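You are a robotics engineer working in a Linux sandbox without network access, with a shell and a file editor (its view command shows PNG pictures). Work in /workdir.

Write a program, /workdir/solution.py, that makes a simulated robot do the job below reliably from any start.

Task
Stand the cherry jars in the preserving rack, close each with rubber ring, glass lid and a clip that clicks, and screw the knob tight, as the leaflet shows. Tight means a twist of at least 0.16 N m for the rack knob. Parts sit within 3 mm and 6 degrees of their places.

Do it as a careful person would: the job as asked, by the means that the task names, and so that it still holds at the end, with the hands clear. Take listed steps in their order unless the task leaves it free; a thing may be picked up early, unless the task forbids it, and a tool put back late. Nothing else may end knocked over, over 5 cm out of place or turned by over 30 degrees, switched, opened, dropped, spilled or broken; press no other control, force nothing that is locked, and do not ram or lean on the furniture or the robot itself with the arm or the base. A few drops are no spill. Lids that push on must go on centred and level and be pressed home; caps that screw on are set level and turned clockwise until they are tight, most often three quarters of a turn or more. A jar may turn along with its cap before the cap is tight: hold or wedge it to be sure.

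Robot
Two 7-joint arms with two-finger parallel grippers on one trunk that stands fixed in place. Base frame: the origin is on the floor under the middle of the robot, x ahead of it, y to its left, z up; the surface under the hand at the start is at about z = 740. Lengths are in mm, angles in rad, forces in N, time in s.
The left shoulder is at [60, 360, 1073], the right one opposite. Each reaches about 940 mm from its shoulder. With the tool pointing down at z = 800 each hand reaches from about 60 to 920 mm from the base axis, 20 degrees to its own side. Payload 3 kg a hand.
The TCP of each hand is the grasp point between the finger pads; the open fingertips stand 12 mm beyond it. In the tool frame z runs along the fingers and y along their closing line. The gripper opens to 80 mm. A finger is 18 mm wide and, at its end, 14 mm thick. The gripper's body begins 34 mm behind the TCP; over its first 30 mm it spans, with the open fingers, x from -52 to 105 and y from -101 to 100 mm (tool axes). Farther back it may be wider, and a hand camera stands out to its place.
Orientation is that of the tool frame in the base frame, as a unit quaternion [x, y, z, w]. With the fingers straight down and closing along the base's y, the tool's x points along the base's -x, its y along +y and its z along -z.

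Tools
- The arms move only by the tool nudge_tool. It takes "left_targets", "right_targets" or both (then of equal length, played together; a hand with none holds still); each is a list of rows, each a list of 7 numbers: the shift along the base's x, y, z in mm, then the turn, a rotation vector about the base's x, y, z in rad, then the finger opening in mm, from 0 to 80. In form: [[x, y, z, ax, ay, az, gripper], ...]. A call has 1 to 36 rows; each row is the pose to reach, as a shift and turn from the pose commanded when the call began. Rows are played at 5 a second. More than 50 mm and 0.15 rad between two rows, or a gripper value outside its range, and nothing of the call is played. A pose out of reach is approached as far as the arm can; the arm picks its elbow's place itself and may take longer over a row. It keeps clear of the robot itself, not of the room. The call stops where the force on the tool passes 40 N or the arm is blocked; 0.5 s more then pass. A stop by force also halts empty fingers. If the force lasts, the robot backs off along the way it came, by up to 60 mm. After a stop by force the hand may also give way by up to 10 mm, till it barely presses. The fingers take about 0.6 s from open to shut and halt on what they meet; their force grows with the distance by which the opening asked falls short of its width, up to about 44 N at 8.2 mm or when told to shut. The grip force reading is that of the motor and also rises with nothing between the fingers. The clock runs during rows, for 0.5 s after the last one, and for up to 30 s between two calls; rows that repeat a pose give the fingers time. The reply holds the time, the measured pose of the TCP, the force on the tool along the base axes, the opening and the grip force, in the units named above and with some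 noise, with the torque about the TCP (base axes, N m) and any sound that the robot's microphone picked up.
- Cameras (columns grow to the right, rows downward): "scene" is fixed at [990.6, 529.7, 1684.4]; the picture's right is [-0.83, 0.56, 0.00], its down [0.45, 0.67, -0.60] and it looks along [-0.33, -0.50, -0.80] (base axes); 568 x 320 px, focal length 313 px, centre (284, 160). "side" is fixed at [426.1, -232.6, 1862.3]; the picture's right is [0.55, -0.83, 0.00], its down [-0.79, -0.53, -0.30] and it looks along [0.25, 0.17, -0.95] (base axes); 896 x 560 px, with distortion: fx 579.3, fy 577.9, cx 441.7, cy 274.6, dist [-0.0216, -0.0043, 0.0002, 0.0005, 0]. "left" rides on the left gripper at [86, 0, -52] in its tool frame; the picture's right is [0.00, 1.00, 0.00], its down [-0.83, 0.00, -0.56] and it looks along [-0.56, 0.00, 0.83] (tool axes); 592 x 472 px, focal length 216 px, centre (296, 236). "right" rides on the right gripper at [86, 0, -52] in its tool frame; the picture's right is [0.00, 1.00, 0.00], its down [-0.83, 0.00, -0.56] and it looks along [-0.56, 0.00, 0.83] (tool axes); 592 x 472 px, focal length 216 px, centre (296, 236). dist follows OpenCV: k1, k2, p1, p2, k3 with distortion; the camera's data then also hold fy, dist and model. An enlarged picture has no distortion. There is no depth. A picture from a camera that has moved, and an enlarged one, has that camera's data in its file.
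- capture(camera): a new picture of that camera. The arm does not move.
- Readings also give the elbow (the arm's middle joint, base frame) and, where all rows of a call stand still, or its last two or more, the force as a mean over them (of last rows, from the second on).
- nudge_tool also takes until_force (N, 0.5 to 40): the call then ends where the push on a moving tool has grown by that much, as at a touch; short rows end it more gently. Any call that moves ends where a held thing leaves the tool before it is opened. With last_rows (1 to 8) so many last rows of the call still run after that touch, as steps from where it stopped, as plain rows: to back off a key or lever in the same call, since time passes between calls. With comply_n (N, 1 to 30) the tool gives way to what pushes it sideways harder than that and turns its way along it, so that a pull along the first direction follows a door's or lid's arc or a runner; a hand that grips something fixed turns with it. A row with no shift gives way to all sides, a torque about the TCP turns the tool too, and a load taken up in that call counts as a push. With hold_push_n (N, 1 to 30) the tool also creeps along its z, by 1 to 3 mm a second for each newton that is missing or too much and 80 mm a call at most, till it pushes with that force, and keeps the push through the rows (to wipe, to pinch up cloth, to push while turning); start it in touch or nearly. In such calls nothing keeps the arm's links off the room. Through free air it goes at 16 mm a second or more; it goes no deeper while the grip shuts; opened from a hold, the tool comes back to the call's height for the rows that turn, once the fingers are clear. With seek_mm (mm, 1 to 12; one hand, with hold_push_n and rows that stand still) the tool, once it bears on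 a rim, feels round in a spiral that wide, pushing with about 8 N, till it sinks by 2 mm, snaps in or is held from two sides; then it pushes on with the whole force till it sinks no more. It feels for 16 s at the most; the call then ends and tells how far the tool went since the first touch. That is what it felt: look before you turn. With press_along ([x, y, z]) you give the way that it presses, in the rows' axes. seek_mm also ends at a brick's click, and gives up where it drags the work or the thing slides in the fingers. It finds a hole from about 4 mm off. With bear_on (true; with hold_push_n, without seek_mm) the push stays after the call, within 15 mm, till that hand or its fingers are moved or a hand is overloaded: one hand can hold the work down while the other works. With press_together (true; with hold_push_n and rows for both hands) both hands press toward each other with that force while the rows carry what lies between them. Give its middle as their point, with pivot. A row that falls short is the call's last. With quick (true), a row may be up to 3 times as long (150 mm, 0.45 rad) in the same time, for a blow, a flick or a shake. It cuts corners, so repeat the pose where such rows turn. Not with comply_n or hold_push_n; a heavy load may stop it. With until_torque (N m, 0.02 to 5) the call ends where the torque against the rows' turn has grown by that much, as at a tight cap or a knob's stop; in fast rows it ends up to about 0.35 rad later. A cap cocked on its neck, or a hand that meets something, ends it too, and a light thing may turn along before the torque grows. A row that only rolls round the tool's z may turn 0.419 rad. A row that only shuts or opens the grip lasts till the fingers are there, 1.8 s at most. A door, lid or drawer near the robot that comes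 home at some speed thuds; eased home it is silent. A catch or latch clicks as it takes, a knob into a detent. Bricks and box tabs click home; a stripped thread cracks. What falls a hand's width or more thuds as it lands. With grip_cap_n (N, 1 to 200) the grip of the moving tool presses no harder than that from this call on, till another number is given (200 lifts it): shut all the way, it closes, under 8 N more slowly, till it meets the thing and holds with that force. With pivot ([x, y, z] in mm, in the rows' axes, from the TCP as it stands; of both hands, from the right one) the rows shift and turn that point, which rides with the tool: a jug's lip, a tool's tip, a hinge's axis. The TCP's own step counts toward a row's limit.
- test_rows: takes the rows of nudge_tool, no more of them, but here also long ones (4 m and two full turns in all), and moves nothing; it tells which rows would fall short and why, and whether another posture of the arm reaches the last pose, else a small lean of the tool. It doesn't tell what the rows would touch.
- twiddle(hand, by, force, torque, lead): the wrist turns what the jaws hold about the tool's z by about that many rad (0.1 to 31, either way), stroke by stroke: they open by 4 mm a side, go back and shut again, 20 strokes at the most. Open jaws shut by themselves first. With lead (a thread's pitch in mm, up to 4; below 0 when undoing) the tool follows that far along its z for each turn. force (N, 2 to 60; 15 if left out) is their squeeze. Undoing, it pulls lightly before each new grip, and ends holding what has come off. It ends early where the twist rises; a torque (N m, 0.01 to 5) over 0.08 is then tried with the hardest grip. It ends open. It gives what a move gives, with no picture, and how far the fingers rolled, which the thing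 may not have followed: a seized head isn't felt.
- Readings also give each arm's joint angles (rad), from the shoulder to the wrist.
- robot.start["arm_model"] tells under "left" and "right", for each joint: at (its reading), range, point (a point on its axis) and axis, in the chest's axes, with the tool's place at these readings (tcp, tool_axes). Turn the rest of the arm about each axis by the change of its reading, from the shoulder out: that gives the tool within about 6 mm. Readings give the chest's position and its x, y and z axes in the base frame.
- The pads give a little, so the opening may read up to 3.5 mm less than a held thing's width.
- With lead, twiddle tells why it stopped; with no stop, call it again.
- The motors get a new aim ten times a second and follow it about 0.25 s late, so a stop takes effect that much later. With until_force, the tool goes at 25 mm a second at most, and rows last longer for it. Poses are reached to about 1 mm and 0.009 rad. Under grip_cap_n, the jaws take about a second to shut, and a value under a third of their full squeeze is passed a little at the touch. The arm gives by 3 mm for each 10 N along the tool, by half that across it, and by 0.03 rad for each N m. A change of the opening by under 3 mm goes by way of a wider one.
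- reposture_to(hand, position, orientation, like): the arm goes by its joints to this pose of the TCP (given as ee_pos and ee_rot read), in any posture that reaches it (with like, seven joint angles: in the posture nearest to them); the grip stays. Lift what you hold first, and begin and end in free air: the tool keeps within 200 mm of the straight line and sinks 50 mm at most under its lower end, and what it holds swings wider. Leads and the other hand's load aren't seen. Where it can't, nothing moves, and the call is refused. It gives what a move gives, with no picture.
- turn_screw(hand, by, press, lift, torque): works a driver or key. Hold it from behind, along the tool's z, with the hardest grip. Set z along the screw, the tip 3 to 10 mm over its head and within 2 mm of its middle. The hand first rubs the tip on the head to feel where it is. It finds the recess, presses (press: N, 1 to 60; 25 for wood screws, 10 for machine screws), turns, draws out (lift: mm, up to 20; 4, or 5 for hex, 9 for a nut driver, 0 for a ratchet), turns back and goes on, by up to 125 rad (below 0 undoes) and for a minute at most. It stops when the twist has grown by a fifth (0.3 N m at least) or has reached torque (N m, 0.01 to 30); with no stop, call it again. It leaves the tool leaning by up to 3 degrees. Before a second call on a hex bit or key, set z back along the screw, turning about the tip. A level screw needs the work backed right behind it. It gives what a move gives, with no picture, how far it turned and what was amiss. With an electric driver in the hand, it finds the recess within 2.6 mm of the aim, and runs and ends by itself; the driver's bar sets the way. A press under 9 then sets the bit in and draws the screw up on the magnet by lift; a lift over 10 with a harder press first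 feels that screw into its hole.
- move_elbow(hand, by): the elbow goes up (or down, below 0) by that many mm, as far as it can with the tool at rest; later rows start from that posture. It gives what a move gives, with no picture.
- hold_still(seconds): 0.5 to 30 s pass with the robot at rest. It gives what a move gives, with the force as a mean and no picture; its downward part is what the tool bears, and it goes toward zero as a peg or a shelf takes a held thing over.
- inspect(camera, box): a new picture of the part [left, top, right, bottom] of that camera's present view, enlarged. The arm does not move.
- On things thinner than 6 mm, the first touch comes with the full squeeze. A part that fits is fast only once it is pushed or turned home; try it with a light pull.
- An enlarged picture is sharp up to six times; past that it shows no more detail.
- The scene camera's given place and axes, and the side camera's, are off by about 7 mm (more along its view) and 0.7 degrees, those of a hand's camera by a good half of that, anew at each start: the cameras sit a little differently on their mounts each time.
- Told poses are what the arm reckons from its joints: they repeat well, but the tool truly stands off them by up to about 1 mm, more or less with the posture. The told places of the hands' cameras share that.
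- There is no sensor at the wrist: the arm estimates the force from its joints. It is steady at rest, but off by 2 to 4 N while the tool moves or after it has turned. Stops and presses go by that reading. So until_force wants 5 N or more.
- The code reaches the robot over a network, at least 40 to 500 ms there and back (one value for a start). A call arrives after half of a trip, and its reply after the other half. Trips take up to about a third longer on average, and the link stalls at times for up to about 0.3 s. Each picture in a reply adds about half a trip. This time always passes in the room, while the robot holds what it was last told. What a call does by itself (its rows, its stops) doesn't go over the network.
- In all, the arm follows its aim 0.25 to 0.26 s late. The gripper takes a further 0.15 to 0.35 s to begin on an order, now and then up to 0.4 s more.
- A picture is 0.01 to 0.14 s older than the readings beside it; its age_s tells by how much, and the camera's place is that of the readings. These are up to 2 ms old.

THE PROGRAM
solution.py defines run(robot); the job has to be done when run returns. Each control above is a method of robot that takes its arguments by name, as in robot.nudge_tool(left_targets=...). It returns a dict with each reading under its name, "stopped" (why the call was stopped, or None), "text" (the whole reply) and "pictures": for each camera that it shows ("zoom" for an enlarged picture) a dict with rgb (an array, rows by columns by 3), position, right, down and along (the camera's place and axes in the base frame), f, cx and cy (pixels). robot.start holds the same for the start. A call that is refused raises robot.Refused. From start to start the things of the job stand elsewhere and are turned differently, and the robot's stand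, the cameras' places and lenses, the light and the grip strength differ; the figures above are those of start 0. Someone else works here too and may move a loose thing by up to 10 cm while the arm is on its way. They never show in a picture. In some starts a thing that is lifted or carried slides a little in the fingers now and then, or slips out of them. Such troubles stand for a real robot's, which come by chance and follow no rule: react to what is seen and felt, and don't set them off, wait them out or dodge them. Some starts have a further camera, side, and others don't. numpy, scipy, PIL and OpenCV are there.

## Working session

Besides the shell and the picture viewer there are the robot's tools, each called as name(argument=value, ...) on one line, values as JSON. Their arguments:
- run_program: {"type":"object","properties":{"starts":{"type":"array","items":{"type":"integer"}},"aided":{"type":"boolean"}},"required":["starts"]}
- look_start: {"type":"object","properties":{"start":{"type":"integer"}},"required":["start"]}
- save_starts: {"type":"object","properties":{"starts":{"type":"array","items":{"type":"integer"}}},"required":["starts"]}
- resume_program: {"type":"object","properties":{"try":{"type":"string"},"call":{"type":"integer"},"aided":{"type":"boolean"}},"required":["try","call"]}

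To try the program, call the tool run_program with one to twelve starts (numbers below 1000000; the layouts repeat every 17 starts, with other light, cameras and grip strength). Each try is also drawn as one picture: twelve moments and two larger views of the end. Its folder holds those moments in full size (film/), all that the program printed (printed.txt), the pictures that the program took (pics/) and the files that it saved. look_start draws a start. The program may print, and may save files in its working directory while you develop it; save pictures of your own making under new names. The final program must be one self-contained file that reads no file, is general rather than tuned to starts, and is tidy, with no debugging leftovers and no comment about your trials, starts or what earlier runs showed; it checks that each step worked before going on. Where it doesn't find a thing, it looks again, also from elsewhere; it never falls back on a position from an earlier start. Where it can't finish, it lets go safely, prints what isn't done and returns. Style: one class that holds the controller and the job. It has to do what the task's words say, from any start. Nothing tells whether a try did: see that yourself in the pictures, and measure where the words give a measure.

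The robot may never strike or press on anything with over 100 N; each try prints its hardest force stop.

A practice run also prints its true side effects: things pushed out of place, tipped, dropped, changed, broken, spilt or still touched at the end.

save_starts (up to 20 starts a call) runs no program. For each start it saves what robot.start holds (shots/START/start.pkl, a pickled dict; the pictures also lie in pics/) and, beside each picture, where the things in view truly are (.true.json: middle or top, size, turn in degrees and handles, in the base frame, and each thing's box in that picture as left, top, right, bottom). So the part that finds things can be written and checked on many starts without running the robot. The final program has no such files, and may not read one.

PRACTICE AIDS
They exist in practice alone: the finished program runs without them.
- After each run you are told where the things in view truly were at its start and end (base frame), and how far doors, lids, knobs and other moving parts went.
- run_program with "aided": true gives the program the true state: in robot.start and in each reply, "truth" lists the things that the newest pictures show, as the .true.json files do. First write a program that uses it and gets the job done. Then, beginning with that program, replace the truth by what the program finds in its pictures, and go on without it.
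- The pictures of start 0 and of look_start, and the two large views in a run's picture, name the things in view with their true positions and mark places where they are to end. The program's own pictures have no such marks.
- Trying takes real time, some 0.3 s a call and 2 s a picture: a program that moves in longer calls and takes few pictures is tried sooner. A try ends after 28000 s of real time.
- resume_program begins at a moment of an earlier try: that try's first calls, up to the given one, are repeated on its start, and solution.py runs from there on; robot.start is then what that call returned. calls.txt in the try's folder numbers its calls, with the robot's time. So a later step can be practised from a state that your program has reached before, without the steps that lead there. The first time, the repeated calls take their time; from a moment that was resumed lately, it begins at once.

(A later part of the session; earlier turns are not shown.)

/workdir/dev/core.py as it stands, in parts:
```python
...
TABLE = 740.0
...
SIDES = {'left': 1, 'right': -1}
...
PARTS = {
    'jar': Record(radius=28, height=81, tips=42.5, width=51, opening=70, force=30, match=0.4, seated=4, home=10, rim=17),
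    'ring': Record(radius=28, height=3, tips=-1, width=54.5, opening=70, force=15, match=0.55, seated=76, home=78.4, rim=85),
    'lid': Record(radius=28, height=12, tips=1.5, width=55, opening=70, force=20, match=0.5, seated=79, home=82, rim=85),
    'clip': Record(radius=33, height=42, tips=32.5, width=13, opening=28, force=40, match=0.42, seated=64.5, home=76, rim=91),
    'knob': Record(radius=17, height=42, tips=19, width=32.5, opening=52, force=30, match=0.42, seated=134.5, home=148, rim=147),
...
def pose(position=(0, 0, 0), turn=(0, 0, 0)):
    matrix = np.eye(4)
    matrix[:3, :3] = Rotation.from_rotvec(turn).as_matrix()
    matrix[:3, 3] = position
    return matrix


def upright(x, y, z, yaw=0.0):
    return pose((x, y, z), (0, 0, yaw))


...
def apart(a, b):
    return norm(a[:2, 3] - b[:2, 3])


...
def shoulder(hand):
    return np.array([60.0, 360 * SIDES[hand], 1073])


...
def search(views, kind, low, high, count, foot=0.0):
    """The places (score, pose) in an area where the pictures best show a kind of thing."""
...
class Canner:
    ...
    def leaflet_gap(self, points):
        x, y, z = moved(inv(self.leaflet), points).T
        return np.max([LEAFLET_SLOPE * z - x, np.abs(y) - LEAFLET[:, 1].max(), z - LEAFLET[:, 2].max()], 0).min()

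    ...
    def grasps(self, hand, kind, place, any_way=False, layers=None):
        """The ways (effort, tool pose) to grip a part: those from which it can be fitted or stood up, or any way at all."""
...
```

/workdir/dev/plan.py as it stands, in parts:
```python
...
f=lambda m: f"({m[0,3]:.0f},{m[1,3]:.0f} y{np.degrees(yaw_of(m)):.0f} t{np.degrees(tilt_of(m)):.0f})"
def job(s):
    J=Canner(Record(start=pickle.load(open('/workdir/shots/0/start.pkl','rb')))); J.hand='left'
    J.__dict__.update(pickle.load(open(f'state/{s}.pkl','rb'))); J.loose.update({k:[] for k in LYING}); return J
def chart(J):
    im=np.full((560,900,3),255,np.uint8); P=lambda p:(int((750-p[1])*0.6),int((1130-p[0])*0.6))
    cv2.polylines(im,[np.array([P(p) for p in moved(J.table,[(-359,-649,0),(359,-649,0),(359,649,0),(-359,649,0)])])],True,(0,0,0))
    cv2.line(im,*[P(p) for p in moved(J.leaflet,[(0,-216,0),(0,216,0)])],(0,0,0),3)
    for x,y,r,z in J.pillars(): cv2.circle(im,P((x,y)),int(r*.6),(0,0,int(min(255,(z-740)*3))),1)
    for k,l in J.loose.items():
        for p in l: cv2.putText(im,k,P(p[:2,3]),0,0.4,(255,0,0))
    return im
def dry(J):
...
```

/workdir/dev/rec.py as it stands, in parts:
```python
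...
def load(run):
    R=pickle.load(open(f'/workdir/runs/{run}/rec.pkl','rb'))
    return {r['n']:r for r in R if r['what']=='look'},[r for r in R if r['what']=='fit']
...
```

```bash
cd /workdir/dev; sed -n 360,700p job.py; cat hooks.py
```

```text
        yaw, pillars, pitches = yaw_of(place), self.pillars(place, layers), (0,)
        if kind in LYING:
            yaws, pitches = yaw + np.radians([180] + [0] * any_way), (LYING[kind].lean,)
            place = place @ pose((LYING[kind].ahead, 0, 0))
        elif kind == 'clip':
            yaws = yaw + np.radians([90, 270] + [0, 180] * any_way)
        elif kind == 'knob':
            yaws = yaw + np.radians(range(0, 360, 15 if any_way else 45))
        elif kind == 'ring':
            # One finger comes down beside the tab, and both outside the rails.
            tab = wrapped(yaw - yaw_of(self.board[0]), np.pi) if on_rails(place) and self.board else None
            turns = [-0.65, 0.65] if tab is None else [side * 0.49 - tab / 2 for side in (-1, 1) if side * tab < 0.08]
            yaws = [yaw + turn + side * np.pi / 2 for turn in turns for side in (-1, 1)]
            pillars = pillars if tab is None else pillars[pillars[:, 3] > TABLE + RAILS + 8]
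        else:
            yaws = np.radians(range(0, 360, 10))
        if any_way:
            pitches = (0, -0.12, -0.22, -0.3, -0.36, -0.44, -0.54, -0.64, 0.2, 0.35, 0.45, 0.55, 0.65)
        tools = [self.hold_pose(kind, place, yaw, pitch) for yaw in yaws for pitch in pitches]
        return self.ranked(hand, tools, PARTS[kind].opening, pillars, slack=8 * any_way)

    def fittings(self, hand, kind, seat, rack=None):
        """The ways (effort, tool pose) to hold a part at its seat. Clips all lie the same way, clear of the rings' tabs."""
        place = self.seat_pose(kind, seat, rack)
        turns = {'ring': (90, 270), 'clip': (0, 180)}.get(kind, (0, 90, 180, 270))
        tools = [self.hold_pose(kind, place, yaw_of(place) + math.radians(turn)) for turn in turns]
        layers = [count * (kind == 'knob' or other != seat) for other, count in enumerate(self.layers)]
        return self.ranked(hand, tools, PARTS[kind].width + 8, self.pillars(None, layers, rack))

    def in_reach(self, rack, spare):
        """Whether some hand can do the open work at each seat of a rack that stands there, give or take spare mm."""
        return all(any(self.fittings(hand, kind, seat, pose((shift, 0, 0)) @ rack) for hand in SIDES)
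                   for kind in STEPS for seat in self.open_seats(kind) for shift in {spare, -spare})

    def plan(self, kind):
        """The best (hand, part, grasp, seat) by which one hand can take a part to its seat, or None."""
        seats = {hand: {seat: ways[0][0] for seat in self.open_seats(kind) if (ways := self.fittings(hand, kind, seat))} for hand in SIDES}
        parts = {hand: {i: ways[0] for i, place in enumerate(self.loose[kind]) if (ways := self.grasps(hand, kind, place))} for hand in SIDES}
        choices = []
        for hand, other in itertools.permutations(SIDES):
            for (seat, seat_effort), (i, (effort, grasp)) in itertools.product(seats[hand].items(), parts[hand].items()):
                # What only this hand can do comes first, and far seats before the near ones that would hide them.
                cost = effort + 0.3 * seat_effort + 60 * (seat in seats[other]) + 30 * (i in parts[other]) + 15 * (hand != self.hand)
                choices.append((cost - 0.3 * self.seat_pose(kind, seat)[0, 3], hand, self.loose[kind][i], grasp, seat))
        return min(choices, key=lambda choice: choice[0])[1:] if choices else None

    def find_spot(self, hand, kind, held, origin, drawback=lambda place: 0):
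        """The tool's pose to stand a part, held like this, on a free spot that is near, handy and of little drawback, or None."""
        spots = moved(self.table, patch(*zip(-TABLE_HALF + 110, TABLE_HALF - 110), 0, 20))
        pillars, room = self.pillars(origin), PARTS[kind].radius + (15 if kind == 'rack' else 35)
        spots = spots[(norm(spots[:, None, :2] - pillars[:, :2], axis=2) - pillars[:, 2] > room).all(1)]
        detours = 0.25 * norm(spots[:, :2] - origin[:2, 3], axis=1)
        turns = [yaw_of(origin)] if kind == 'rack' else np.radians(range(0, 360, 20))
        least, best = math.inf, None
        for detour, spot in sorted(zip(detours, spots), key=lambda item: item[0]):
            if detour + 100 * tilt_of(held) < least and self.leaflet_gap([spot]) > room:
                for effort, tool in self.ranked(hand, [upright(*spot, turn) @ inv(held) for turn in turns], PARTS[kind].opening, pillars)[:2]:
                    if detour + effort < least and (cost := detour + effort + drawback(tool @ held)) < least:
                        least, best = cost, tool
        return best

    # ------------------------------------------------------------------ handling

    def pick(self, hand, kind, place, grasp, any_way=False):
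        """Looks at a part from just above it and grips it, unless the look calls for another grasp. Tells whether it did."""
        over = PARTS[kind].height - PARTS[kind].tips + 14
        self.use(hand)
        self.goal, self.opening[hand] = grasp, PARTS[kind].opening
        self.travel(grasp)
        self.go(raised(grasp, over), guard=10)
        ways = self.grasps(hand, kind, place, any_way) if self.find_part(kind, place) == kind else []
        tools = [tool for _, tool in ways if abs(tilt_of(tool) - tilt_of(grasp)) < 0.005 and angle_between(tool, grasp) < 0.4]
        if tools:
            self.take(kind, place, min(tools, key=lambda tool: angle_between(tool, grasp)))
        else:
            self.failed.append(grasp)
        return bool(tools)

    def take(self, kind, place, grasp):
        """Lowers the open fingers round a part, shuts them and checks the grip."""
        part = PARTS[kind]
        over = part.height - part.tips + 4
        self.go(raised(grasp, over + 10))
        self.go(raised(grasp, over))
        if self.move(grasp, over / 9.5, guard=8):
            self.aim[self.hand] = grasp
        short = self.tool()[2, 3] - grasp[2, 3]
        if short > 4:
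            raise RuntimeError(f'the fingers met something on their way round the {kind}')
        if short > 1:                 # the tips rest on what the part lies on, and must be free to slide
            self.go(raised(self.tool(), 0.8))
        if not self.grip(0, part.force):
            self.grip(0)              # a part that shifts as the fingers meet it can end the first call early
        if abs(self.width() - part.width) > 3:
            raise RuntimeError(f'the fingers did not close on the {kind}')
        # The fingers have centred the part between them, and squared it up if it is long.
        skew = wrapped(yaw_of(place) - yaw_of(self.tool()), np.pi / 2) * (kind == 'clip' or kind in LYING)
        self.load = Record(kind=kind, place=inv(self.tool()) @ place @ upright(0, 0, 0, -skew))
        self.load.place[1, 3] = 0
        self.forget(kind, place)

    def check_load(self):
        if self.width() < PARTS[self.load.kind].width - 5:
            kind, self.load = self.load.kind, None
            raise RuntimeError(f'the {kind} has left the fingers')

    def holding(self, place, yaw):
        """The tool's pose, turned to yaw, that has its load level at a place."""
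        turn = yaw_of(self.tool() @ self.load.place) - yaw_of(self.tool())
        return upright(*place[:3, 3], yaw + turn) @ inv(self.load.place)

    def release(self):
        """Lets go of the load and returns its pose."""
        kind, place, self.load = self.load.kind, self.tool() @ self.load.place, None
        self.grip(self.width() + (30 if kind == 'rack' else 10))      # the rack's post has a collar to pass
        return place

    def let_down(self, spot):
        """Lowers the load till the table bears it, lets go of it and returns its pose there."""
        depth, touch = (7, 16) if self.load.kind == 'rack' else (3, 6)
        self.move(self.holding(upright(*spot[:2, 3], TABLE - depth), yaw_of(self.aim[self.hand])), 2, guard=touch)
        place = self.release()
        self.rise()
        return upright(*place[:2, 3], TABLE, yaw_of(place))

    def set_down(self, tool):
        """Carries the load to where it stands on the table with the tool at this pose. Returns its pose there."""
        spot, yaw, self.goal = tool @ self.load.place, yaw_of(tool), tool
        if self.load.kind == 'rack':
            self.go(raised(self.tool(), 10), 4)
            self.go(raised(self.holding(spot, yaw), 10), 12, guard=15)
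        else:
            self.travel(tool)
            self.go(raised(tool, 45), guard=10)
            self.measure_load()
            self.go(raised(self.holding(spot, yaw), 15), guard=10)
        self.check_load()
        return self.let_down(spot)

    def fetch(self, kind, places, drawback):
        """Brings one of some parts to a spot of little drawback."""
        ways = [(*way, hand, place) for hand in SIDES for place in places for way in self.grasps(hand, kind, place, any_way=True)[:2]]
        for _, grasp, hand, place in sorted(ways, key=lambda way: way[0]):
            if self.find_spot(hand, kind, inv(grasp) @ place, place, drawback) is not None:
                break
        else:
            self.doubted += [(kind, place) for place in places]
            raise RuntimeError(f'no {kind} is where a hand can take it' if places else f'no loose {kind} is in sight')
        if self.pick(hand, kind, place, grasp, any_way=True):
            self.put_aside(place, drawback)

    def put_aside(self, place, drawback=lambda place: 0):
        """Sets the load, which came from place, on a spot of little drawback and puts place right."""
        kind = self.load.kind
        tool = self.find_spot(self.hand, kind, self.load.place, place, drawback)
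        if tool is None:
            raise RuntimeError(f'there is no free spot for the {kind}')
        place[:] = self.set_down(tool)
        if kind in self.loose:
            self.loose[kind].append(place)

    def stand_up(self, kind, place):
        """Turns a lying part upright, or first brings it to where that can be done."""
        ways = [(*way, hand) for hand in SIDES for way in self.grasps(hand, kind, place)]
        if not ways:
            return self.fetch(kind, [place], lambda place: least_effort(way for hand in SIDES for way in self.grasps(hand, kind, place)))
        _, grasp, hand = min(ways, key=lambda way: way[0])
        if self.pick(hand, kind, place, grasp):
            self.load = Record(kind=LYING[kind].standing, place=self.load.place @ toppled(kind))
            self.put_aside(place)

    def put_on(self, kind, seat):
        """Brings the load onto its seat, once the camera has shown where both are."""
        part, ways = PARTS[kind], self.fittings(self.hand, kind, seat)
        if not ways:
            raise RuntimeError(f'the seat for the {kind} is out of reach')
        self.goal = ways[0][1]
        at = lambda height: raised(self.holding(self.seat_pose(kind, seat), yaw_of(self.goal)), height - part.seated)
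        self.travel(at(part.rim + 40))
        for over in (25, 35, 20, 45) if kind == 'knob' else (50, 38, 62, 45):
            self.check_load()
            self.go(at(part.rim + over), guard=10)
            if self.measure_load() and self.find_seat(kind, seat):
                if self.move(at(part.rim + 14), guard=10) and self.ease_home(at(part.seated)):
                    return
                self.go(raised(self.tool(), 15))
        raise RuntimeError(f'the {kind} does not go onto its seat')

    def ease_home(self, target):
        """Lowers the load gently to a tool pose; if it catches on an edge, tries the spots around. Tells whether it went home."""
        kind, part = self.load.kind, PARTS[self.load.kind]
        for offset in (*np.zeros((2, 3)), *circle(1.6, 0, 3), *-circle(1.6, 0, 3)):
            spot = pose(offset) @ target
            if not self.move(raised(spot, part.rim + 5 - part.seated), guard=10):
                break
            self.move(raised(spot, -3), 2.5, guard=20 if kind == 'clip' else 7)
            self.check_load()
            lowest = min((self.tool() @ self.load.place)[2, 3], moved(self.tool(), (0, 0, 12))[2])
            if lowest < self.rack[2, 3] + part.home:
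                return kind != 'clip' or 'snap' in self.reading['text']
        return False

    def screw_tight(self):
        """Turns the knob till it resists with well over the twist that counts as tight."""
        self.load = None
        for _ in range(7):
            self.reading = self.robot.twiddle(hand=self.hand, by=31, force=15, torque=0.3, lead=1.25)
            self.aim[self.hand], self.opening[self.hand] = self.tool(), max(self.width(), 48)
            if 'torque asked' in (self.reading['stopped'] or ''):
                return
        raise RuntimeError('the knob does not get tight')

    def free_hand(self):
        """Stands what the hand holds on the table, or else opens it, and lifts it clear."""
        if self.load and self.load.kind == 'rack':
            self.let_down(self.tool() @ self.load.place)
        elif self.load and self.grip(0) and self.width() > PARTS[self.load.kind].width - 5:
            self.rise()
            tool = self.find_spot(self.hand, self.load.kind, self.load.place, self.tool() @ self.load.place)
            if tool is not None:
                self.set_down(tool)
        self.load = None
        if self.opening[self.hand] == 0:
            self.grip(min(80, max(self.width() + 8, 30)))
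        self.rise()

    # ------------------------------------------------------------------ the steps

    def bring_near(self, kind, places):
        """Moves one of these parts to where a hand that reaches its seat can take it, even beside a full rack."""
        hands = [hand for hand in SIDES if any(self.fittings(hand, kind, seat) for seat in self.open_seats(kind))]
        self.fetch(kind, places, lambda place: least_effort(way for hand in hands for way in self.grasps(hand, kind, place, layers=FULL)))

    def gets_shut_in(self, kind, place):
        """Whether a part will be much harder to take once the rack is full."""
        now, then = (least_effort(way for hand in SIDES for way in self.grasps(hand, kind, place, True, layers))
                     for layers in (self.layers, FULL))
        return then > max(now + 25, 60)

    def deliver(self, kind, seat):
        """Fits the load and lets go of it. Tells whether it did, or else the part slipped out over its seat."""
        try:
            self.put_on(kind, seat)
        except RuntimeError:
            if self.width() > PARTS[kind].width - 5 or apart(self.tool(), self.seat_pose(kind, seat)) > 20:
                raise
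            self.load = None
            self.grip(PARTS[kind].opening)
            return False
        if kind == 'knob':
            self.screw_tight()
        else:
            self.release()
        return True

    def install(self, kind, seat):
        """Puts the load on its seat and makes sure that it sits there; what lies askew is taken up and put on again."""
        for _ in range(3):
            delivered = self.deliver(kind, seat)
            if delivered and kind == 'clip':      # its click has told
                return
            place, seated = self.find_fitted(kind, seat)
            if seated and (delivered or kind in ('jar', 'ring', 'lid')):
                return
            if delivered and kind == 'knob':
                break
            # The fingertips go down to the part's lower side, but stay above what lies under it.
            sunk = PARTS[kind].radius * abs(place[:3, 2] @ self.tool()[:3, 1])
            foot = max(place[2, 3] - sunk, self.seat_pose(kind, seat)[2, 3] + 2)
            self.grip(PARTS[kind].opening)
            self.take(kind, place, self.hold_pose(kind, upright(*place[:2, 3], foot), yaw_of(self.tool())))
        raise RuntimeError(f'the {kind} does not sit in its place')

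    def advance(self, kind):
        """Fits one more part of a kind, or brings the rack or a part to where that can be done."""
        for fallen in LYING:
            if self.loose[fallen]:
                return self.stand_up(fallen, self.loose[fallen][0])
        if not self.in_reach(self.rack, 0 if any(self.layers) else 6):
            suits = lambda rack: all(apart(rack, place) > 180 for place in self.board) and self.in_reach(rack, 12)
            return self.fetch('rack', [self.rack], lambda rack: 0 if suits(rack) else math.inf)
        for later in () if any(self.layers) else ('jar', 'lid', 'clip', 'knob'):
            for place in self.loose[later]:
                if self.gets_shut_in(later, place):
                    return self.bring_near(later, [place])
        choice = self.plan(kind)
        if choice is None:
            return self.bring_near(kind, self.loose[kind])
        hand, place, grasp, seat = choice
        if self.pick(hand, kind, place, grasp):
            self.install(kind, seat)
            if kind == 'knob':
                self.tight = True
            else:
                self.layers[seat] += 1

    def clear_hands(self):
        """Leaves both hands empty and parked high beside the table's middle."""
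        self.free_hand()
        for self.hand in sorted(SIDES, key=lambda hand: hand != self.hand):
            self.go(raised(self.aim[self.hand], max(0.0, min(100.0, 1150 - self.tool()[2, 3]))))
            self.park()

    def run(self):
        troubles, surveyed = [], False
        for _ in range(80):
            try:
                if not surveyed:
                    if self.table is None:
                        self.clear_hands()
                    self.free_hand()
                    self.survey(len(troubles))
                    surveyed = True
                self.advance(STEPS[min(self.layers)])
            except (RuntimeError, self.robot.Refused) as error:
                self.setback(troubles, error)
                surveyed = False
            if self.tight or len(troubles) > 14:
                break
        for _ in range(3):
            try:
                self.clear_hands()
                break
            except (RuntimeError, self.robot.Refused) as error:
                self.setback(troubles, error)
        if not self.tight:
            left = ', '.join(f'{len(self.open_seats(kind))} x {kind}' for kind in STEPS if self.open_seats(kind))
            print('Not done:', left, *troubles[-1:], sep='\n')

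    def setback(self, troubles, error):
        troubles.append(str(error))
        if self.goal is not None:
            self.failed.append(self.goal)
        self.goal = None


def run(robot):
    Canner(robot).run()


# ======================================================================= development hooks
import pickle, time, traceback
np.set_printoptions(suppress=True, precision=2, linewidth=250)
_LOG = open('log.txt', 'w'); _REC = []; _S = Record(n=0, pic=0, job=None, truth=None, last={})
def _p(*a): print(*a, file=_LOG, flush=True)
def _f(m): return f"{m[:3, 3].round(1)} y{math.degrees(yaw_of(m)):.1f} t{math.degrees(tilt_of(m)):.1f}"
class _Robot:
    def __init__(s, r): s.r = r; s.start = r.start; s.Refused = r.Refused
    def __getattr__(s, name):
        def call(**kw):
            r = getattr(s.r, name)(**kw); _S.n += 1
            if r.get('truth'): _S.truth = r['truth']
            if name in ('capture', 'inspect'): _S.pic = _S.n
            else:
                h = _S.job.hand
                extra = [l for l in r['text'].split('\n') if not l.startswith(('left_', 'right_', 'chest', 't:', 'truth', 'stopped', 'stops so far', 'left joints allow', 'right joints allow')) and l]
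                _p('   ', _S.n, name[:5], r['t'], h[0], r[h + '_ee_pos'], 'F', r[h + '_contact_force'], 'w', r[h + '_grip_width'], r[h + '_gripper_force'], 'J%.1f' % (r[h + '_joint angles'][0] - r[h + '_joint angles'][2]), r['stopped'] or '', *[e[:150] for e in extra])
            return r
        return call
_fit0, _look0 = fit, Canner.look
def _look(self, points=None):
    v = _look0(self, points); v.n = _S.pic; v.hand = self.hand; v.truth = _S.truth; _S.truth = None
    _REC.append(dict(what='look', n=v.n, hand=self.hand, f=v.f, centre=v.centre, tool=v.tool, camera=v.camera, opening=v.opening, wood=self.wood[self.hand], truth=v.truth, stack=list(_STACK),
                     load=self.load and (self.load.kind, self.load.place.copy()), layers=list(self.layers), png=cv2.imencode('.jpg', v.rgb, [1, 97, cv2.IMWRITE_JPEG_SAMPLING_FACTOR, cv2.IMWRITE_JPEG_SAMPLING_FACTOR_444])[1].tobytes()))
    return v
Canner.look = _look
def fit(views, outline, place, spread, *a, **k):
    q, P = _fit0(views, outline, place, spread, *a, **k); d = inv(place) @ P
    if spread[0] == 18: return q, P
    _REC.append(dict(what='fit', n=[v.n for v in views], outline=_name(outline), place=place.copy(), spread=spread, args=a, q=q, found=P.copy(), stack=list(_STACK), clear=[np.packbits(v.clear > .5) for v in views] and None))
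    _p('  fit', _STACK[-1], _name(outline), [v.n for v in views], f'q{q:.2f}', _f(P), 'd', d[:3, 3], np.degrees(turn_of(d)))
    return q, P
_STACK = []
_name = lambda o: getattr(o, '__name__', None) or o.args[0]
def _wrap(name):
    f = getattr(Canner, name)
    def g(self, *a, **k):
        _STACK.append(name); _p(name, *[_f(x) if isinstance(x, np.ndarray) and x.shape == (4, 4) else x for x in a if isinstance(x, (str, int, np.ndarray))])
        try: r = f(self, *a, **k)
        finally: _STACK.pop()
        if name == 'survey':
            _p('  table', _f(self.table), 'leaflet', _f(self.leaflet), 'rack', _f(self.rack))
            for kind, l in self.loose.items(): (l or kind in STEPS) and _p('  ', kind, *map(_f, l))
        if name == 'take' and EXTRA:
            _STACK.append('gripped'); self.look_at(self.load.kind, self.tool() @ self.load.place, 8); _STACK.pop()
        return r
    setattr(Canner, name, g)
EXTRA = False
for _n in ('calibrate', 'survey', 'pick', 'take', 'measure_load', 'set_down', 'fetch', 'find_seat', 'put_on', 'screw_tight', 'find_fitted', 'free_hand', 'stand_up'): _wrap(_n)
_rec0 = recognise
def recognise(views, kinds, place):
    r = _rec0(views, kinds, place); _p('  fit', _STACK[-1], 'recognise', r[2], f'q{r[0]:.2f}', _f(r[1])); return r
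_sb = Canner.setback
def _setback(self, t, e): _p('SETBACK', _S.n, e); print('setback', _S.n, str(e)[:110]); _sb(self, t, e)
Canner.setback = _setback
def run(robot):
    t = time.time(); _S.job = Canner(_Robot(robot))
    try: _S.job.run()
    except BaseException: _p('CRASH', traceback.format_exc()); print('CRASH'); raise
    finally:
        _p('END', _S.job.layers, _S.job.tight, 'calls', _S.n, 'sim', _S.job.reading['t'], 'real', round(time.time() - t)); pickle.dump(_REC, open('rec.pkl', 'wb'))
```

```bash
cd /workdir/dev; cat plan.py; cat mkstate.py; ls state; ls /workdir; ls /workdir/shots | head -50 | tr '\n' ' '
```

```text
# planner on stored states, with a map
import pickle, sys, time, os, numpy as np
from core import *
f=lambda m: f"({m[0,3]:.0f},{m[1,3]:.0f} y{np.degrees(yaw_of(m)):.0f} t{np.degrees(tilt_of(m)):.0f})"
def job(s):
    J=Canner(Record(start=pickle.load(open('/workdir/shots/0/start.pkl','rb')))); J.hand='left'
    J.__dict__.update(pickle.load(open(f'state/{s}.pkl','rb'))); J.loose.update({k:[] for k in LYING}); return J
def chart(J):
    im=np.full((560,900,3),255,np.uint8); P=lambda p:(int((750-p[1])*0.6),int((1130-p[0])*0.6))
    cv2.polylines(im,[np.array([P(p) for p in moved(J.table,[(-359,-649,0),(359,-649,0),(359,649,0),(-359,649,0)])])],True,(0,0,0))
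    cv2.line(im,*[P(p) for p in moved(J.leaflet,[(0,-216,0),(0,216,0)])],(0,0,0),3)
    for x,y,r,z in J.pillars(): cv2.circle(im,P((x,y)),int(r*.6),(0,0,int(min(255,(z-740)*3))),1)
    for k,l in J.loose.items():
        for p in l: cv2.putText(im,k,P(p[:2,3]),0,0.4,(255,0,0))
    return im
def dry(J):
    log=[]
    def pick(hand,kind,place,grasp,any_way=False):
        J.hand=hand; J.tool=lambda h=None: grasp
        J.load=Record(kind=kind,place=inv(grasp)@place)
        e=J.effort(hand,grasp,PARTS[kind].opening,J.pillars(place) if kind!='ring' else J.pillars(place)[:0])
        if kind!='rack': J.loose[kind]=[o for o in J.loose[kind] if o is not place]
        log.append(f'{hand[0]}{kind[0]}'+(f'<{e:.0f}>' if e>45 else '')); J.g=grasp; return True
    def set_down(tool):
        P=tool@J.load.place; log[-1]+=f'[{J.load.kind} {f(J.g)}->{f(tool)}]'; J.load=None; return upright(*P[:2,3],TABLE,yaw_of(P))
    def install(k,seat):
        e=J.fittings(J.hand,k,seat)[0][0]; log[-1]+=str(seat)+(f'({e:.0f})' if e>55 else ''); J.load=None
    J.pick=pick; J.set_down=set_down; J.install=install
    try:
        for _ in range(40):
            if J.tight: break
            J.advance(STEPS[min(J.layers)])
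    except RuntimeError as e: log.append('FAIL '+str(e))
    return log
if __name__=='__main__':
  for s in sys.argv[1:]:
    t=time.time(); print(s,' '.join(dry(job(s))),round(time.time()-t,1))
# stores the first survey of a run's log as a planner state
import re, sys, pickle
from core import *
def poses(l): return [upright(*map(float,a.split()),math.radians(float(y))) for a,y in re.findall(r'\[([^\]]+)\] y(\S+)',l)]
for a in sys.argv[1:]:
    run,s=a.split('/'); L=open(f'../runs/{run}_start{s}/log.txt').read().split('\n'); i=[k for k,l in enumerate(L) if l.startswith('  table')][0]
    t,lf,r=poses(L[i]); loose={l.split()[0]:poses(l) for l in L[i+1:i+6]}
    on=loose['ring']; along=np.linalg.svd([p[:2,3]-on[0][:2,3] for p in on])[2][0]
    pickle.dump(dict(table=t,leaflet=lf,rack=r,loose=loose,board=[upright(*p[:3,3],math.atan2(-along[0],along[1])) for p in on]),open(f'state/{int(s)%17}.pkl','wb'))
0.pkl
1.pkl
10.pkl
11.pkl
13.pkl
14.pkl
15.pkl
16.pkl
2.pkl
3.pkl
5.pkl
6.pkl
8.pkl
9.pkl
dev
pics
runs
shots
solution.py
start0
0 1 10 11 12 13 14 15 16 2 3 4 5 6 7 8 9 
```

```bash
cd /workdir/dev; python3 mkstate.py 022/75 2>&1 | tail -1; ls ../runs | grep -E '^(019|022)' | tr '\n' ' '; python3 - <<'E'
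from plan import *
import glob
ims=[]
for s in sorted(int(os.path.basename(p)[:-4]) for p in glob.glob('state/*.pkl')):
    J=job(s); im=chart(J); cv2.putText(im,str(s),(10,40),0,1.4,(0,0,0),2); ims.append(cv2.resize(im,None,fx=.5,fy=.5,interpolation=cv2.INTER_AREA))
    print(s,'table',f(J.table),'leaf',f(J.leaflet),'rack',f(J.rack),'board',f(J.board[0]))
while len(ims)%4: ims.append(ims[0]*0)
cv2.imwrite('m.png',np.vstack([np.hstack(ims[i:i+4]) for i in range(0,len(ims),4)]))
E
```

```text
019_start103 019_start64 019_start65 019_start66 019_start67 019_start68 019_start69 019_start70 019_start71 019_start72 019_start73 019_start86 022_start66 022_start74 022_start75 022_start76 022_start77 022_start78 022_start79 022_start80 022_start81 022_start82 022_start83 022_start85 0 table (838,2 y-0 t0) leaf (960,6 y6 t0) rack (697,12 y-1 t0) board (539,-447 y177 t0)
1 table (832,-46 y-0 t0) leaf (972,-24 y-4 t0) rack (806,-68 y23 t0) board (558,-410 y179 t0)
2 table (682,-100 y-0 t0) leaf (816,-114 y2 t0) rack (449,-79 y-13 t0) board (435,-525 y2 t0)
3 table (682,2 y-0 t0) leaf (816,-84 y4 t0) rack (579,2 y-4 t0) board (416,-361 y179 t0)
5 table (634,2 y-0 t0) leaf (768,-12 y2 t0) rack (521,3 y8 t0) board (359,-396 y175 t0)
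6 table (736,-94 y-0 t0) leaf (846,-174 y6 t0) rack (694,-104 y-0 t0) board (480,-303 y170 t0)
7 table (738,-100 y-0 t0) leaf (858,-60 y2 t0) rack (609,-103 y-1 t0) board (526,-508 y3 t0)
8 table (682,-142 y-0 t0) leaf (816,-78 y-6 t0) rack (553,-171 y1 t0) board (452,-349 y175 t0)
9 table (784,-94 y-0 t0) leaf (912,-186 y6 t0) rack (681,-89 y-1 t0) board (573,-424 y4 t0)
10 table (736,-142 y-0 t0) leaf (870,-240 y2 t0) rack (619,-149 y-0 t0) board (512,-553 y11 t0)
11 table (730,-46 y-0 t0) leaf (858,-162 y2 t0) rack (657,-7 y12 t0) board (460,-377 y5 t0)
13 table (784,2 y-0 t0) leaf (906,120 y2 t0) rack (672,-15 y-2 t0) board (518,-426 y174 t0)
14 table (634,-4 y-0 t0) leaf (738,-12 y-4 t0) rack (535,21 y14 t0) board (372,-456 y-179 t0)
15 table (634,50 y-0 t0) leaf (750,-6 y2 t0) rack (493,68 y8 t0) board (373,-274 y-179 t0)
16 table (610,-52 y-0 t0) leaf (924,-60 y2 t0) rack (671,-52 y-0 t0) board (547,-359 y175 t0)
```

View /workdir/dev/m.png

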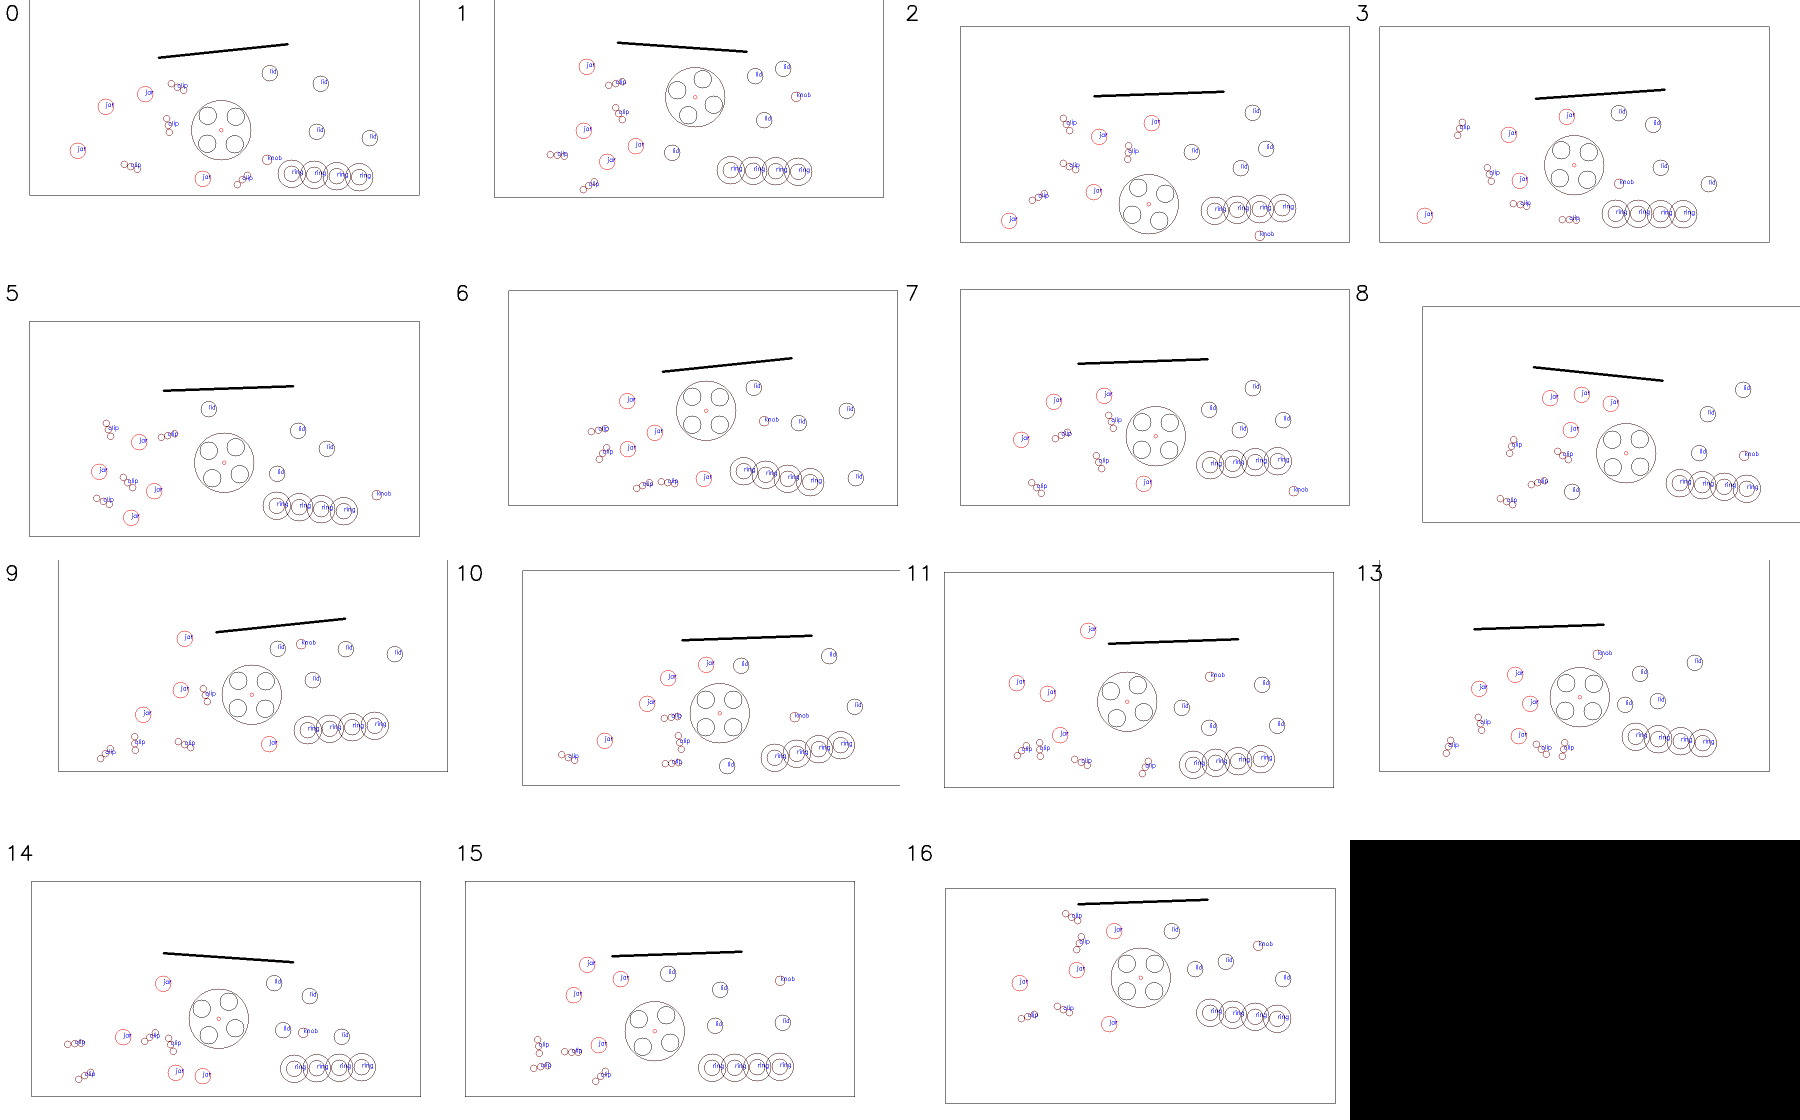

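```bash
cd /workdir/runs; python3 - <<'E'
import glob,re,os
for d in sorted(glob.glob('0*_start*')):
    p=d+'/log.txt'
    if not os.path.exists(p): continue
    out=[]
    L=open(p).read().split('\n')
    for i,l in enumerate(L):
        if l.startswith('  table'):
            v=[list(map(float,a.split())) for a in re.findall(r'\[([^\]]+)\] y',l)]
            q=[m for m in L[:i] if 'table_outline' in m]
            out.append((round(v[0][0]),round(v[0][1]),round(v[1][0]-v[0][0]),re.search(r' q(\S+)',q[-1]).group(1) if q else ''))
    if out and d>='016': print(d,int(d.split('start')[1])%17,*out)
E
```

```text
017_start16 16 (788, -52, 136, '0.49') (797, -52, 127, '0.43') (787, -54, 137, '0.45') (788, -52, 136, '0.49') (782, -52, 142, '0.44') (788, -52, 136, '0.49')
017_start3 3 (686, -1, 130, '0.63') (686, -1, 130, '0.63') (686, -1, 130, '0.65') (686, -1, 130, '0.64')
017_start5 5 (637, -1, 131, '0.59')
018_start16 16 (788, -52, 136, '0.50') (782, -52, 142, '0.44') (788, -54, 136, '0.48')
018_start45 11 (737, -51, 121, '0.69') (737, -51, 121, '0.71')
018_start5 5 (637, -1, 131, '0.58') (637, -1, 131, '0.60') (637, -2, 131, '0.56')
018_start51 0 (836, -1, 124, '0.63') (836, -1, 124, '0.60') (836, -1, 124, '0.60')
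018_start53 2 (686, -100, 124, '0.56')
018_start54 3 (686, 2, 130, '0.72')
018_start56 5 (639, -2, 129, '0.53') (639, -2, 129, '0.53')
018_start58 7 (735, -101, 117, '0.69')
018_start60 9 (785, -100, 127, '0.67') (785, -100, 127, '0.67')
018_start61 10 (733, -152, 131, '0.60')
018_start62 11 (735, -49, 123, '0.71')
018_start69 1 (839, -57, 133, '0.60') (838, -57, 134, '0.56') (838, -57, 134, '0.56') (839, -56, 133, '0.58') (838, -54, 134, '0.50') (839, -57, 133, '0.60') (838, -57, 134, '0.56') (838, -56, 134, '0.59') (839, -56, 133, '0.59') (838, -57, 134, '0.55') (838, -56, 134, '0.61') (839, -57, 133, '0.58') (838, -57, 134, '0.56') (839, -56, 133, '0.57') (838, -56, 134, '0.55')
019_start103 1 (835, -49, 131, '0.62')
019_start64 13 (783, 0, 123, '0.66')
019_start65 14 (639, 8, 99, '0.48')
019_start66 15 (638, 49, 112, '0.66')
019_start67 16 (788, -50, 136, '0.60') (787, -50, 137, '0.62') (787, -52, 143, '0.59') (788, -50, 142, '0.60') (787, -51, 137, '0.64') (787, -51, 137, '0.57') (787, -50, 137, '0.61') (787, -51, 137, '0.59') (787, -50, 143, '0.59') (787, -51, 143, '0.62') (788, -50, 142, '0.58') (787, -50, 143, '0.59') (787, -51, 143, '0.60') (788, -50, 142, '0.58') (787, -50, 143, '0.62')
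019_start68 0 (837, -1, 123, '0.68')
019_start69 1 (838, -55, 134, '0.58') (838, -54, 134, '0.55')
019_start70 2 (686, -101, 124, '0.62') (686, -101, 124, '0.61')
019_start71 3 (688, -2, 128, '0.67')
019_start72 4 (738, -99, 114, '0.60') (738, -98, 114, '0.59')
019_start73 5 (639, 1, 135, '0.65') (638, 1, 136, '0.67') (639, 1, 135, '0.65')
019_start86 1 (840, -50, 132, '0.60')
020_start67 16 (787, -50, 137, '0.64')
021_start67 16 (787, -50, 137, '0.64')
022_start66 15 (638, 49, 112, '0.63') (638, 49, 112, '0.64')
022_start74 6 (738, -101, 108, '0.67') (737, -101, 109, '0.63') (738, -101, 108, '0.66')
022_start75 7 (738, -100, 120, '0.62') (738, -100, 120, '0.64')
022_start76 8 (687, -148, 129, '0.70')
022_start77 9 (787, -99, 125, '0.56') (787, -99, 125, '0.57')
022_start78 10 (737, -149, 133, '0.63')
022_start79 11 (738, -52, 120, '0.64')
022_start80 12 (737, 47, 121, '0.56') (737, 46, 115, '0.57')
022_start81 13 (785, 1, 121, '0.64')
022_start82 14 (638, -1, 100, '0.62')
022_start83 15 (638, 48, 112, '0.69')
022_start85 0 (836, 2, 124, '0.67')
```

```bash
cd /workdir/dev; python3 mkstate.py 019/86 019/67 019/68 019/70 019/71 019/72 019/73 022/66 022/74 022/75 022/76 022/77 022/78 022/79 022/80 022/81 022/82
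cat > synth.py <<'E'
# planner on made-up layouts
from plan import *
import copy
ST=[pickle.load(open(f'state/{s}.pkl','rb')) for s in range(17)]
pool={k:[p[:2,3]-s['table'][:2,3] for s in ST for p in s['loose'][k]] for k in ('jar','lid','clip','knob')}
far=lambda xy: min(norm(xy-shoulder(h)[:2]) for h in SIDES)
FAR={k:max(far(p[:2,3]) for s in ST for p in s['loose'][k]) for k in pool}
def make(seed):
    r=np.random.default_rng(seed); J=job(r.integers(17)); R=dict(jar=28,lid=28,clip=33,knob=17)
    d=pose((*r.uniform(-25,25,2),0))
    for _ in range(200):
        rack=d@J.rack@upright(*r.uniform(-25,25,2),0,r.uniform(-.25,.25))
        if J.leaflet_gap([rack[:3,3]-d[:3,3]])>135 and all(apart(rack,d@b)>185 for b in J.board): break
    else: rack=d@J.rack
    J.rack=rack; J.table=d@J.table; J.leaflet=d@J.leaflet; J.board=[d@b for b in J.board]
    J.loose['ring']=[d@p for p in J.loose['ring']]
    things=[(J.rack[:2,3],100)]+[(b[:2,3],48) for b in J.board]
    for k in pool:
        J.loose[k]=[]
        while len(J.loose[k])<(1 if k=='knob' else 4):
            xy=pool[k][r.integers(len(pool[k]))]+J.table[:2,3]+r.uniform(-40,40,2)
            if far(xy)>FAR[k]+10 or xy[0]<J.table[0,3]-340 or J.leaflet_gap([(*xy,TABLE)])<R[k]+20 or any(norm(xy-o)<rr+R[k]+20 for o,rr in things): continue
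            things.append((xy,R[k])); J.loose[k].append(upright(*xy,TABLE,r.uniform(-3.14,3.14)))
    return J
if __name__=='__main__':
    if len(sys.argv)==1:
        print(FAR)
        g=[min(apart(a,b)-PARTS[k].radius-PARTS[m].radius for k in pool for m in pool for a in s['loose'][k] for b in s['loose'][m] if a is not b) for s in ST]; print(np.round(g))
        print([round(min(apart(a,s['rack'])-100-PARTS[k].radius for k in pool for a in s['loose'][k])) for s in ST])
        print([round(min(job(i).leaflet_gap([a[:3,3]])-PARTS[k].radius for k in pool for a in s['loose'][k])) for i,s in enumerate(ST)])
    else:
      for seed in range(int(sys.argv[1]),int(sys.argv[2])):
        t=time.time(); J=make(seed); L=dry(J); print(seed,'OK' if J.tight else 'BAD',' '.join(L),round(time.time()-t,1),flush=True)
E
python3 synth.py; (OMP_NUM_THREADS=1 timeout 500 python3 synth.py 0 60 > sy0.txt &  OMP_NUM_THREADS=1 timeout 500 python3 synth.py 60 120 > sy1.txt; wait); cat sy0.txt sy1.txt | wc -l; grep -h BAD sy0.txt sy1.txt | cut -c1-330
```

```text
{'jar': np.float64(868.4108992867374), 'lid': np.float64(852.886727531857), 'clip': np.float64(1008.3468698815899), 'knob': np.float64(806.6970930900892)}
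[50. 35. 48. 20. 30. 32. 13. 29. 30. 21.  5. -6.  3.  9.  7. -1. 25.]
[46, 71, 52, 36, 47, 53, 50, 24, 43, 24, 28, 54, 37, 26, 47, 68, 55]
[61, 50, 59, 37, 18, 41, 53, 81, 44, -8, 46, 36, 55, 81, 46, 36, 2]
120
3 BAD rl<inf>[lid (828,-31 y50 t21)->(740,-183 y3 t21)] lj0 lj3 lj1 lj2 rr0 rr3 rr1 lr2 rl0 rl3 rl1 rl2 lc0 lc3 lc1 FAIL no clip is where a hand can take it 10.0
8 BAD lj0 lj3 lj1 lj2 rr3 rr0 rr1 lr2 rl3 rl0 rl1 rl2 lc0 lc3 lc1 FAIL no clip is where a hand can take it 6.0
14 BAD lj0 lj3 lj1 lj2 rr0 rr3 rr1 lr2 rl0 rl3 rl1 rl2 lc0 lc3 lc1 FAIL no clip is where a hand can take it 5.9
17 BAD lj0 lj3 lj1 lj2 rr0 rr3 rr1 lr2 rl0 rl3 rl1 rl2 lc0 lc3 lc[clip (483,142 y-74 t0)->(491,171 y-20 t0)] rc1 FAIL no clip is where a hand can take it 5.5
32 BAD lj3 lj0 lj2 lj1 rr3 rr0 lr2 lr1 rl3 rl0 rl2 rl1 lc3 lc0 lc2 FAIL no clip is where a hand can take it 6.4
42 BAD rr[rack (822,-64 y20 t7)->(707,-52 y20 t7)] lj0 lj1 FAIL no jar is where a hand can take it 14.0
60 BAD lj0 lj3 lj1 lj2 rr0 rr3 rr1 rr2 rl0 rl3 rl1 rl2 lc0 lc3 lc1 FAIL no clip is where a hand can take it 6.2
61 BAD rj[jar (800,-69 y20 t7)->(802,-130 y14 t7)] rj3 lj0 lj2 lj1 rr3 rr0 rr2 rr1 rl3 rl0 rl2 rl1 rc3 lc0 lc2 FAIL no clip is where a hand can take it 8.1
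71 BAD rj3 lj0 lj1 lj2 rr3 rr0 rr1 rr2 rl3 rl0 rl1 rl2 lc0 lc1 lc2 FAIL no clip is where a hand can take it 6.2
83 BAD lj0 lj3 lj1 lj2 rr0 rr3 rr1 lr2 rl0 rl3 rl1 rl2 lc0 lc3 lc1 FAIL no clip is where a hand can take it 5.4
86 BAD lj0 lj3 lj2 lj1 rr3 rr0 rr2 rr1 rl3 rl0 rl2 rl1 rc3 rc0 rc2 FAIL no clip is where a hand can take it 5.7
91 BAD lj3 lj0 lj2 lj1 rr3 rr0 rr2 lr1 rl3 rl0 rl2 rl1 lc3 lc0 lc2 FAIL no clip is where a hand can take it 5.8
100 BAD lc[clip (761,147 y69 t0)->(721,211 y-10 t0)] lj0 lj3 lj1 lj[jar (835,55 y-30 t17)->(799,112 y-8 t17)] lj2 rr3 rr0 rr2 lr1 rl3 rl0 rl2 rl<64>[lid (863,-97 y20 t21)->(779,-189 y18 t21)] rl1 lc0 lc3 lc1 FAIL no clip is where a hand can take it 12.9
114 BAD lj0 lj3 lj1 lj2 rr0 rr3 rr1 lr2 rl0 rl3 rl1 rl2 lc0 lc3 rc1 FAIL no clip is where a hand can take it 6.8
116 BAD lj0 lj3 lj1 lj2 rr3 rr0 rr2 rr1 rl0 rl3 rl1 rl[lid (852,-369 y-0 t7)->(807,-375 y-10 t7)] rl2 lc0 lc3 lc1 FAIL no clip is where a hand can take it 6.7
```

```bash
cd /workdir/dev; python3 - <<'E'
from synth import *
for i,s in enumerate(ST):
    for k in pool:
        for p in s['loose'][k]:
            if far(p[:2,3])>830: print(i,k,f(p),round(far(p[:2,3])))
E
ls ../shots/9 ../shots/9/pics; head -c 600 ../shots/9/pics/*scene.true.json; grep -n -A6 '^  table' ../runs/022_start77/log.txt | cut -c1-260
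```

```text
0 lid (886,-149 y-0 t0) 853
1 jar (914,295 y-0 t0) 856
1 lid (902,-362 y-0 t0) 842
9 jar (873,134 y-0 t0) 844
9 clip (1067,-412 y-4 t0) 1008
11 jar (894,119 y-0 t0) 868
16 jar (832,38 y-0 t0) 837
16 clip (881,179 y60 t0) 841
../shots/9:
pics
start.pkl

../shots/9/pics:
000_left.json
000_left.png
000_left.true.json
000_right.json
000_right.png
000_right.true.json
000_scene.json
000_scene.png
000_scene.true.json
000_side.json
000_side.png
000_side.true.json
{"time_s": 0.0, "things": [{"name": "preserving rack", "centre": [681.0, -92.0, 813.0], "size": [200.0, 200.0, 147.0], "yaw": -91.0, "tilt": 0, "foot_top_z": [740.0, 887.0], "box": [214, 115, 290, 183]}, {"name": "small cherry jar", "centre": [617.0, 272.0, 780.0], "size": [56.0, 56.0, 81.0], "yaw": 26.0, "tilt": 0, "foot_top_z": [740.0, 821.0], "box": [152, 86, 175, 114]}, {"name": "rubber jar ring", "centre": [568.0, -278.0, 757.0], "size": [63.0, 54.0, 3.0], "yaw": -6.0, "tilt": 0, "foot_top_z": [756.0, 759.0], "box": [244, 202, 272, 221]}, {"name": "glass jar lid", "centre": [832.0, -407.073:  table [787.4 -99.2 740. ] y0.0 t0.0 leaflet [ 912. -186.  740.] y6.0 t0.0 rack [683.4 -92.2 740. ] y-1.0 t0.0
74-   jar [ 520.  -152.4  740. ] y0.0 t0.0 [701.3 144.3 740. ] y-0.0 t0.0 [873.4 133.9 740. ] y0.0 t0.0 [616.1 273.7 740. ] y-0.0 t0.0
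75-   ring [ 573.9 -428.6  756. ] y9.0 t0.0 [ 569.3 -353.5  756. ] y15.0 t0.0 [ 578.5 -503.7  756. ] y-11.0 t0.0 [ 564.6 -278.3  756. ] y-5.0 t0.0
76-   lid [ 835.5 -409.1  740. ] y-0.0 t0.0 [ 818.7 -573.7  740. ] y-0.0 t0.0 [ 837.1 -181.3  740. ] y-0.0 t0.0 [ 731.6 -297.4  740. ] y-0.0 t0.0
77-   clip [681.7  64.3 740. ] y17.7 t0.0 [516.  133.9 740. ] y65.0 t0.0 [1067.  -412.1  740. ] y-4.0 t0.0 [485.  398.8 740. ] y136.5 t0.0
78-   knob [ 853.2 -258.7  740. ] y-0.0 t0.0
79-fetch lid
--
206:  table [787. -99. 740.] y0.0 t0.0 leaflet [ 912. -186.  740.] y6.0 t0.0 rack [ 757.2 -124.4  740. ] y-0.8 t0.0
207-   jar [701.4 145.1 740. ] y0.0 t0.0 [560.1  22.5 740. ] y-0.0 t0.0 [873.3 134.  740. ] y-0.0 t0.0 [616.8 272.9 740. ] y0.0 t0.0
208-   ring [ 574.1 -428.8  756. ] y9.0 t0.0 [ 578.6 -503.9  756. ] y-9.0 t0.0 [ 569.5 -353.5  756. ] y13.0 t0.0 [ 564.7 -278.4  756. ] y-5.0 t0.0
209-   lid [ 819. -574.  740.] y-0.0 t0.0 [ 731.9 -297.5  740. ] y-0.0 t0.0 [ 835.7 -409.3  740. ] y0.0 t0.0 [ 742.5 -400.8  740. ] y0.0 t0.0
210-   clip [516.4 133.9 740. ] y65.1 t0.0 [682.8  64.2 740. ] y16.4 t0.0 [520.3 300.4 740. ] y1.5 t0.0 [485.6 398.6 740. ] y136.5 t0.0
211-   knob [ 853.6 -258.9  740. ] y-0.0 t0.0
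212-fetch rack
```

```bash
cd /workdir/dev; python3 - <<'E'
from core import *
import pickle
s=pickle.load(open('state/9.pkl','rb')); s['loose']['clip'][2]=upright(520,300,TABLE,0.02); pickle.dump(s,open('state/9.pkl','wb'))
E
(OMP_NUM_THREADS=1 timeout 560 python3 synth.py 0 70 > sy0.txt &  OMP_NUM_THREADS=1 timeout 560 python3 synth.py 70 140 > sy1.txt; wait); cat sy0.txt sy1.txt | wc -l; grep -h BAD sy0.txt sy1.txt | cut -c1-330; grep -hc '\[' sy0.txt sy1.txt
```

```text
131
42 BAD rr[rack (822,-64 y20 t7)->(707,-52 y20 t7)] lj0 lj1 FAIL no jar is where a hand can take it 14.5
34
34
```

```bash
cd /workdir/dev; python3 - <<'E'
from synth import *
J=make(42); a=chart(J); print(dry(J)); b=chart(J); cv2.imwrite('m.png',np.hstack([a,b]))
print(f(J.leaflet))
for p in J.loose['jar']: print(f(p), far(p[:2,3]), J.leaflet_gap([p[:3,3]]), [len(J.grasps(h,'jar',p,True)) for h in SIDES])
E
cat sy0.txt sy1.txt | grep -o '[lr][a-z]\(<[a-z0-9]*>\)\?\[[a-z]*' | sed 's/.*\[//' | sort | uniq -c; cat sy0.txt sy1.txt | grep -c '<inf>'
```

```text
['rr[rack (822,-64 y20 t7)->(707,-52 y20 t7)]', 'lj0', 'lj1', 'FAIL no jar is where a hand can take it']
(969,-12 y-4 t0)
(772,311 y-134 t0) 713.7043878766692 218.9803955312484 [229, 0]
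(722,409 y-98 t0) 663.5619443631958 275.93558099915197 [299, 0]
     36 clip
     50 jar
      5 knob
     35 lid
      9 rack
2
```

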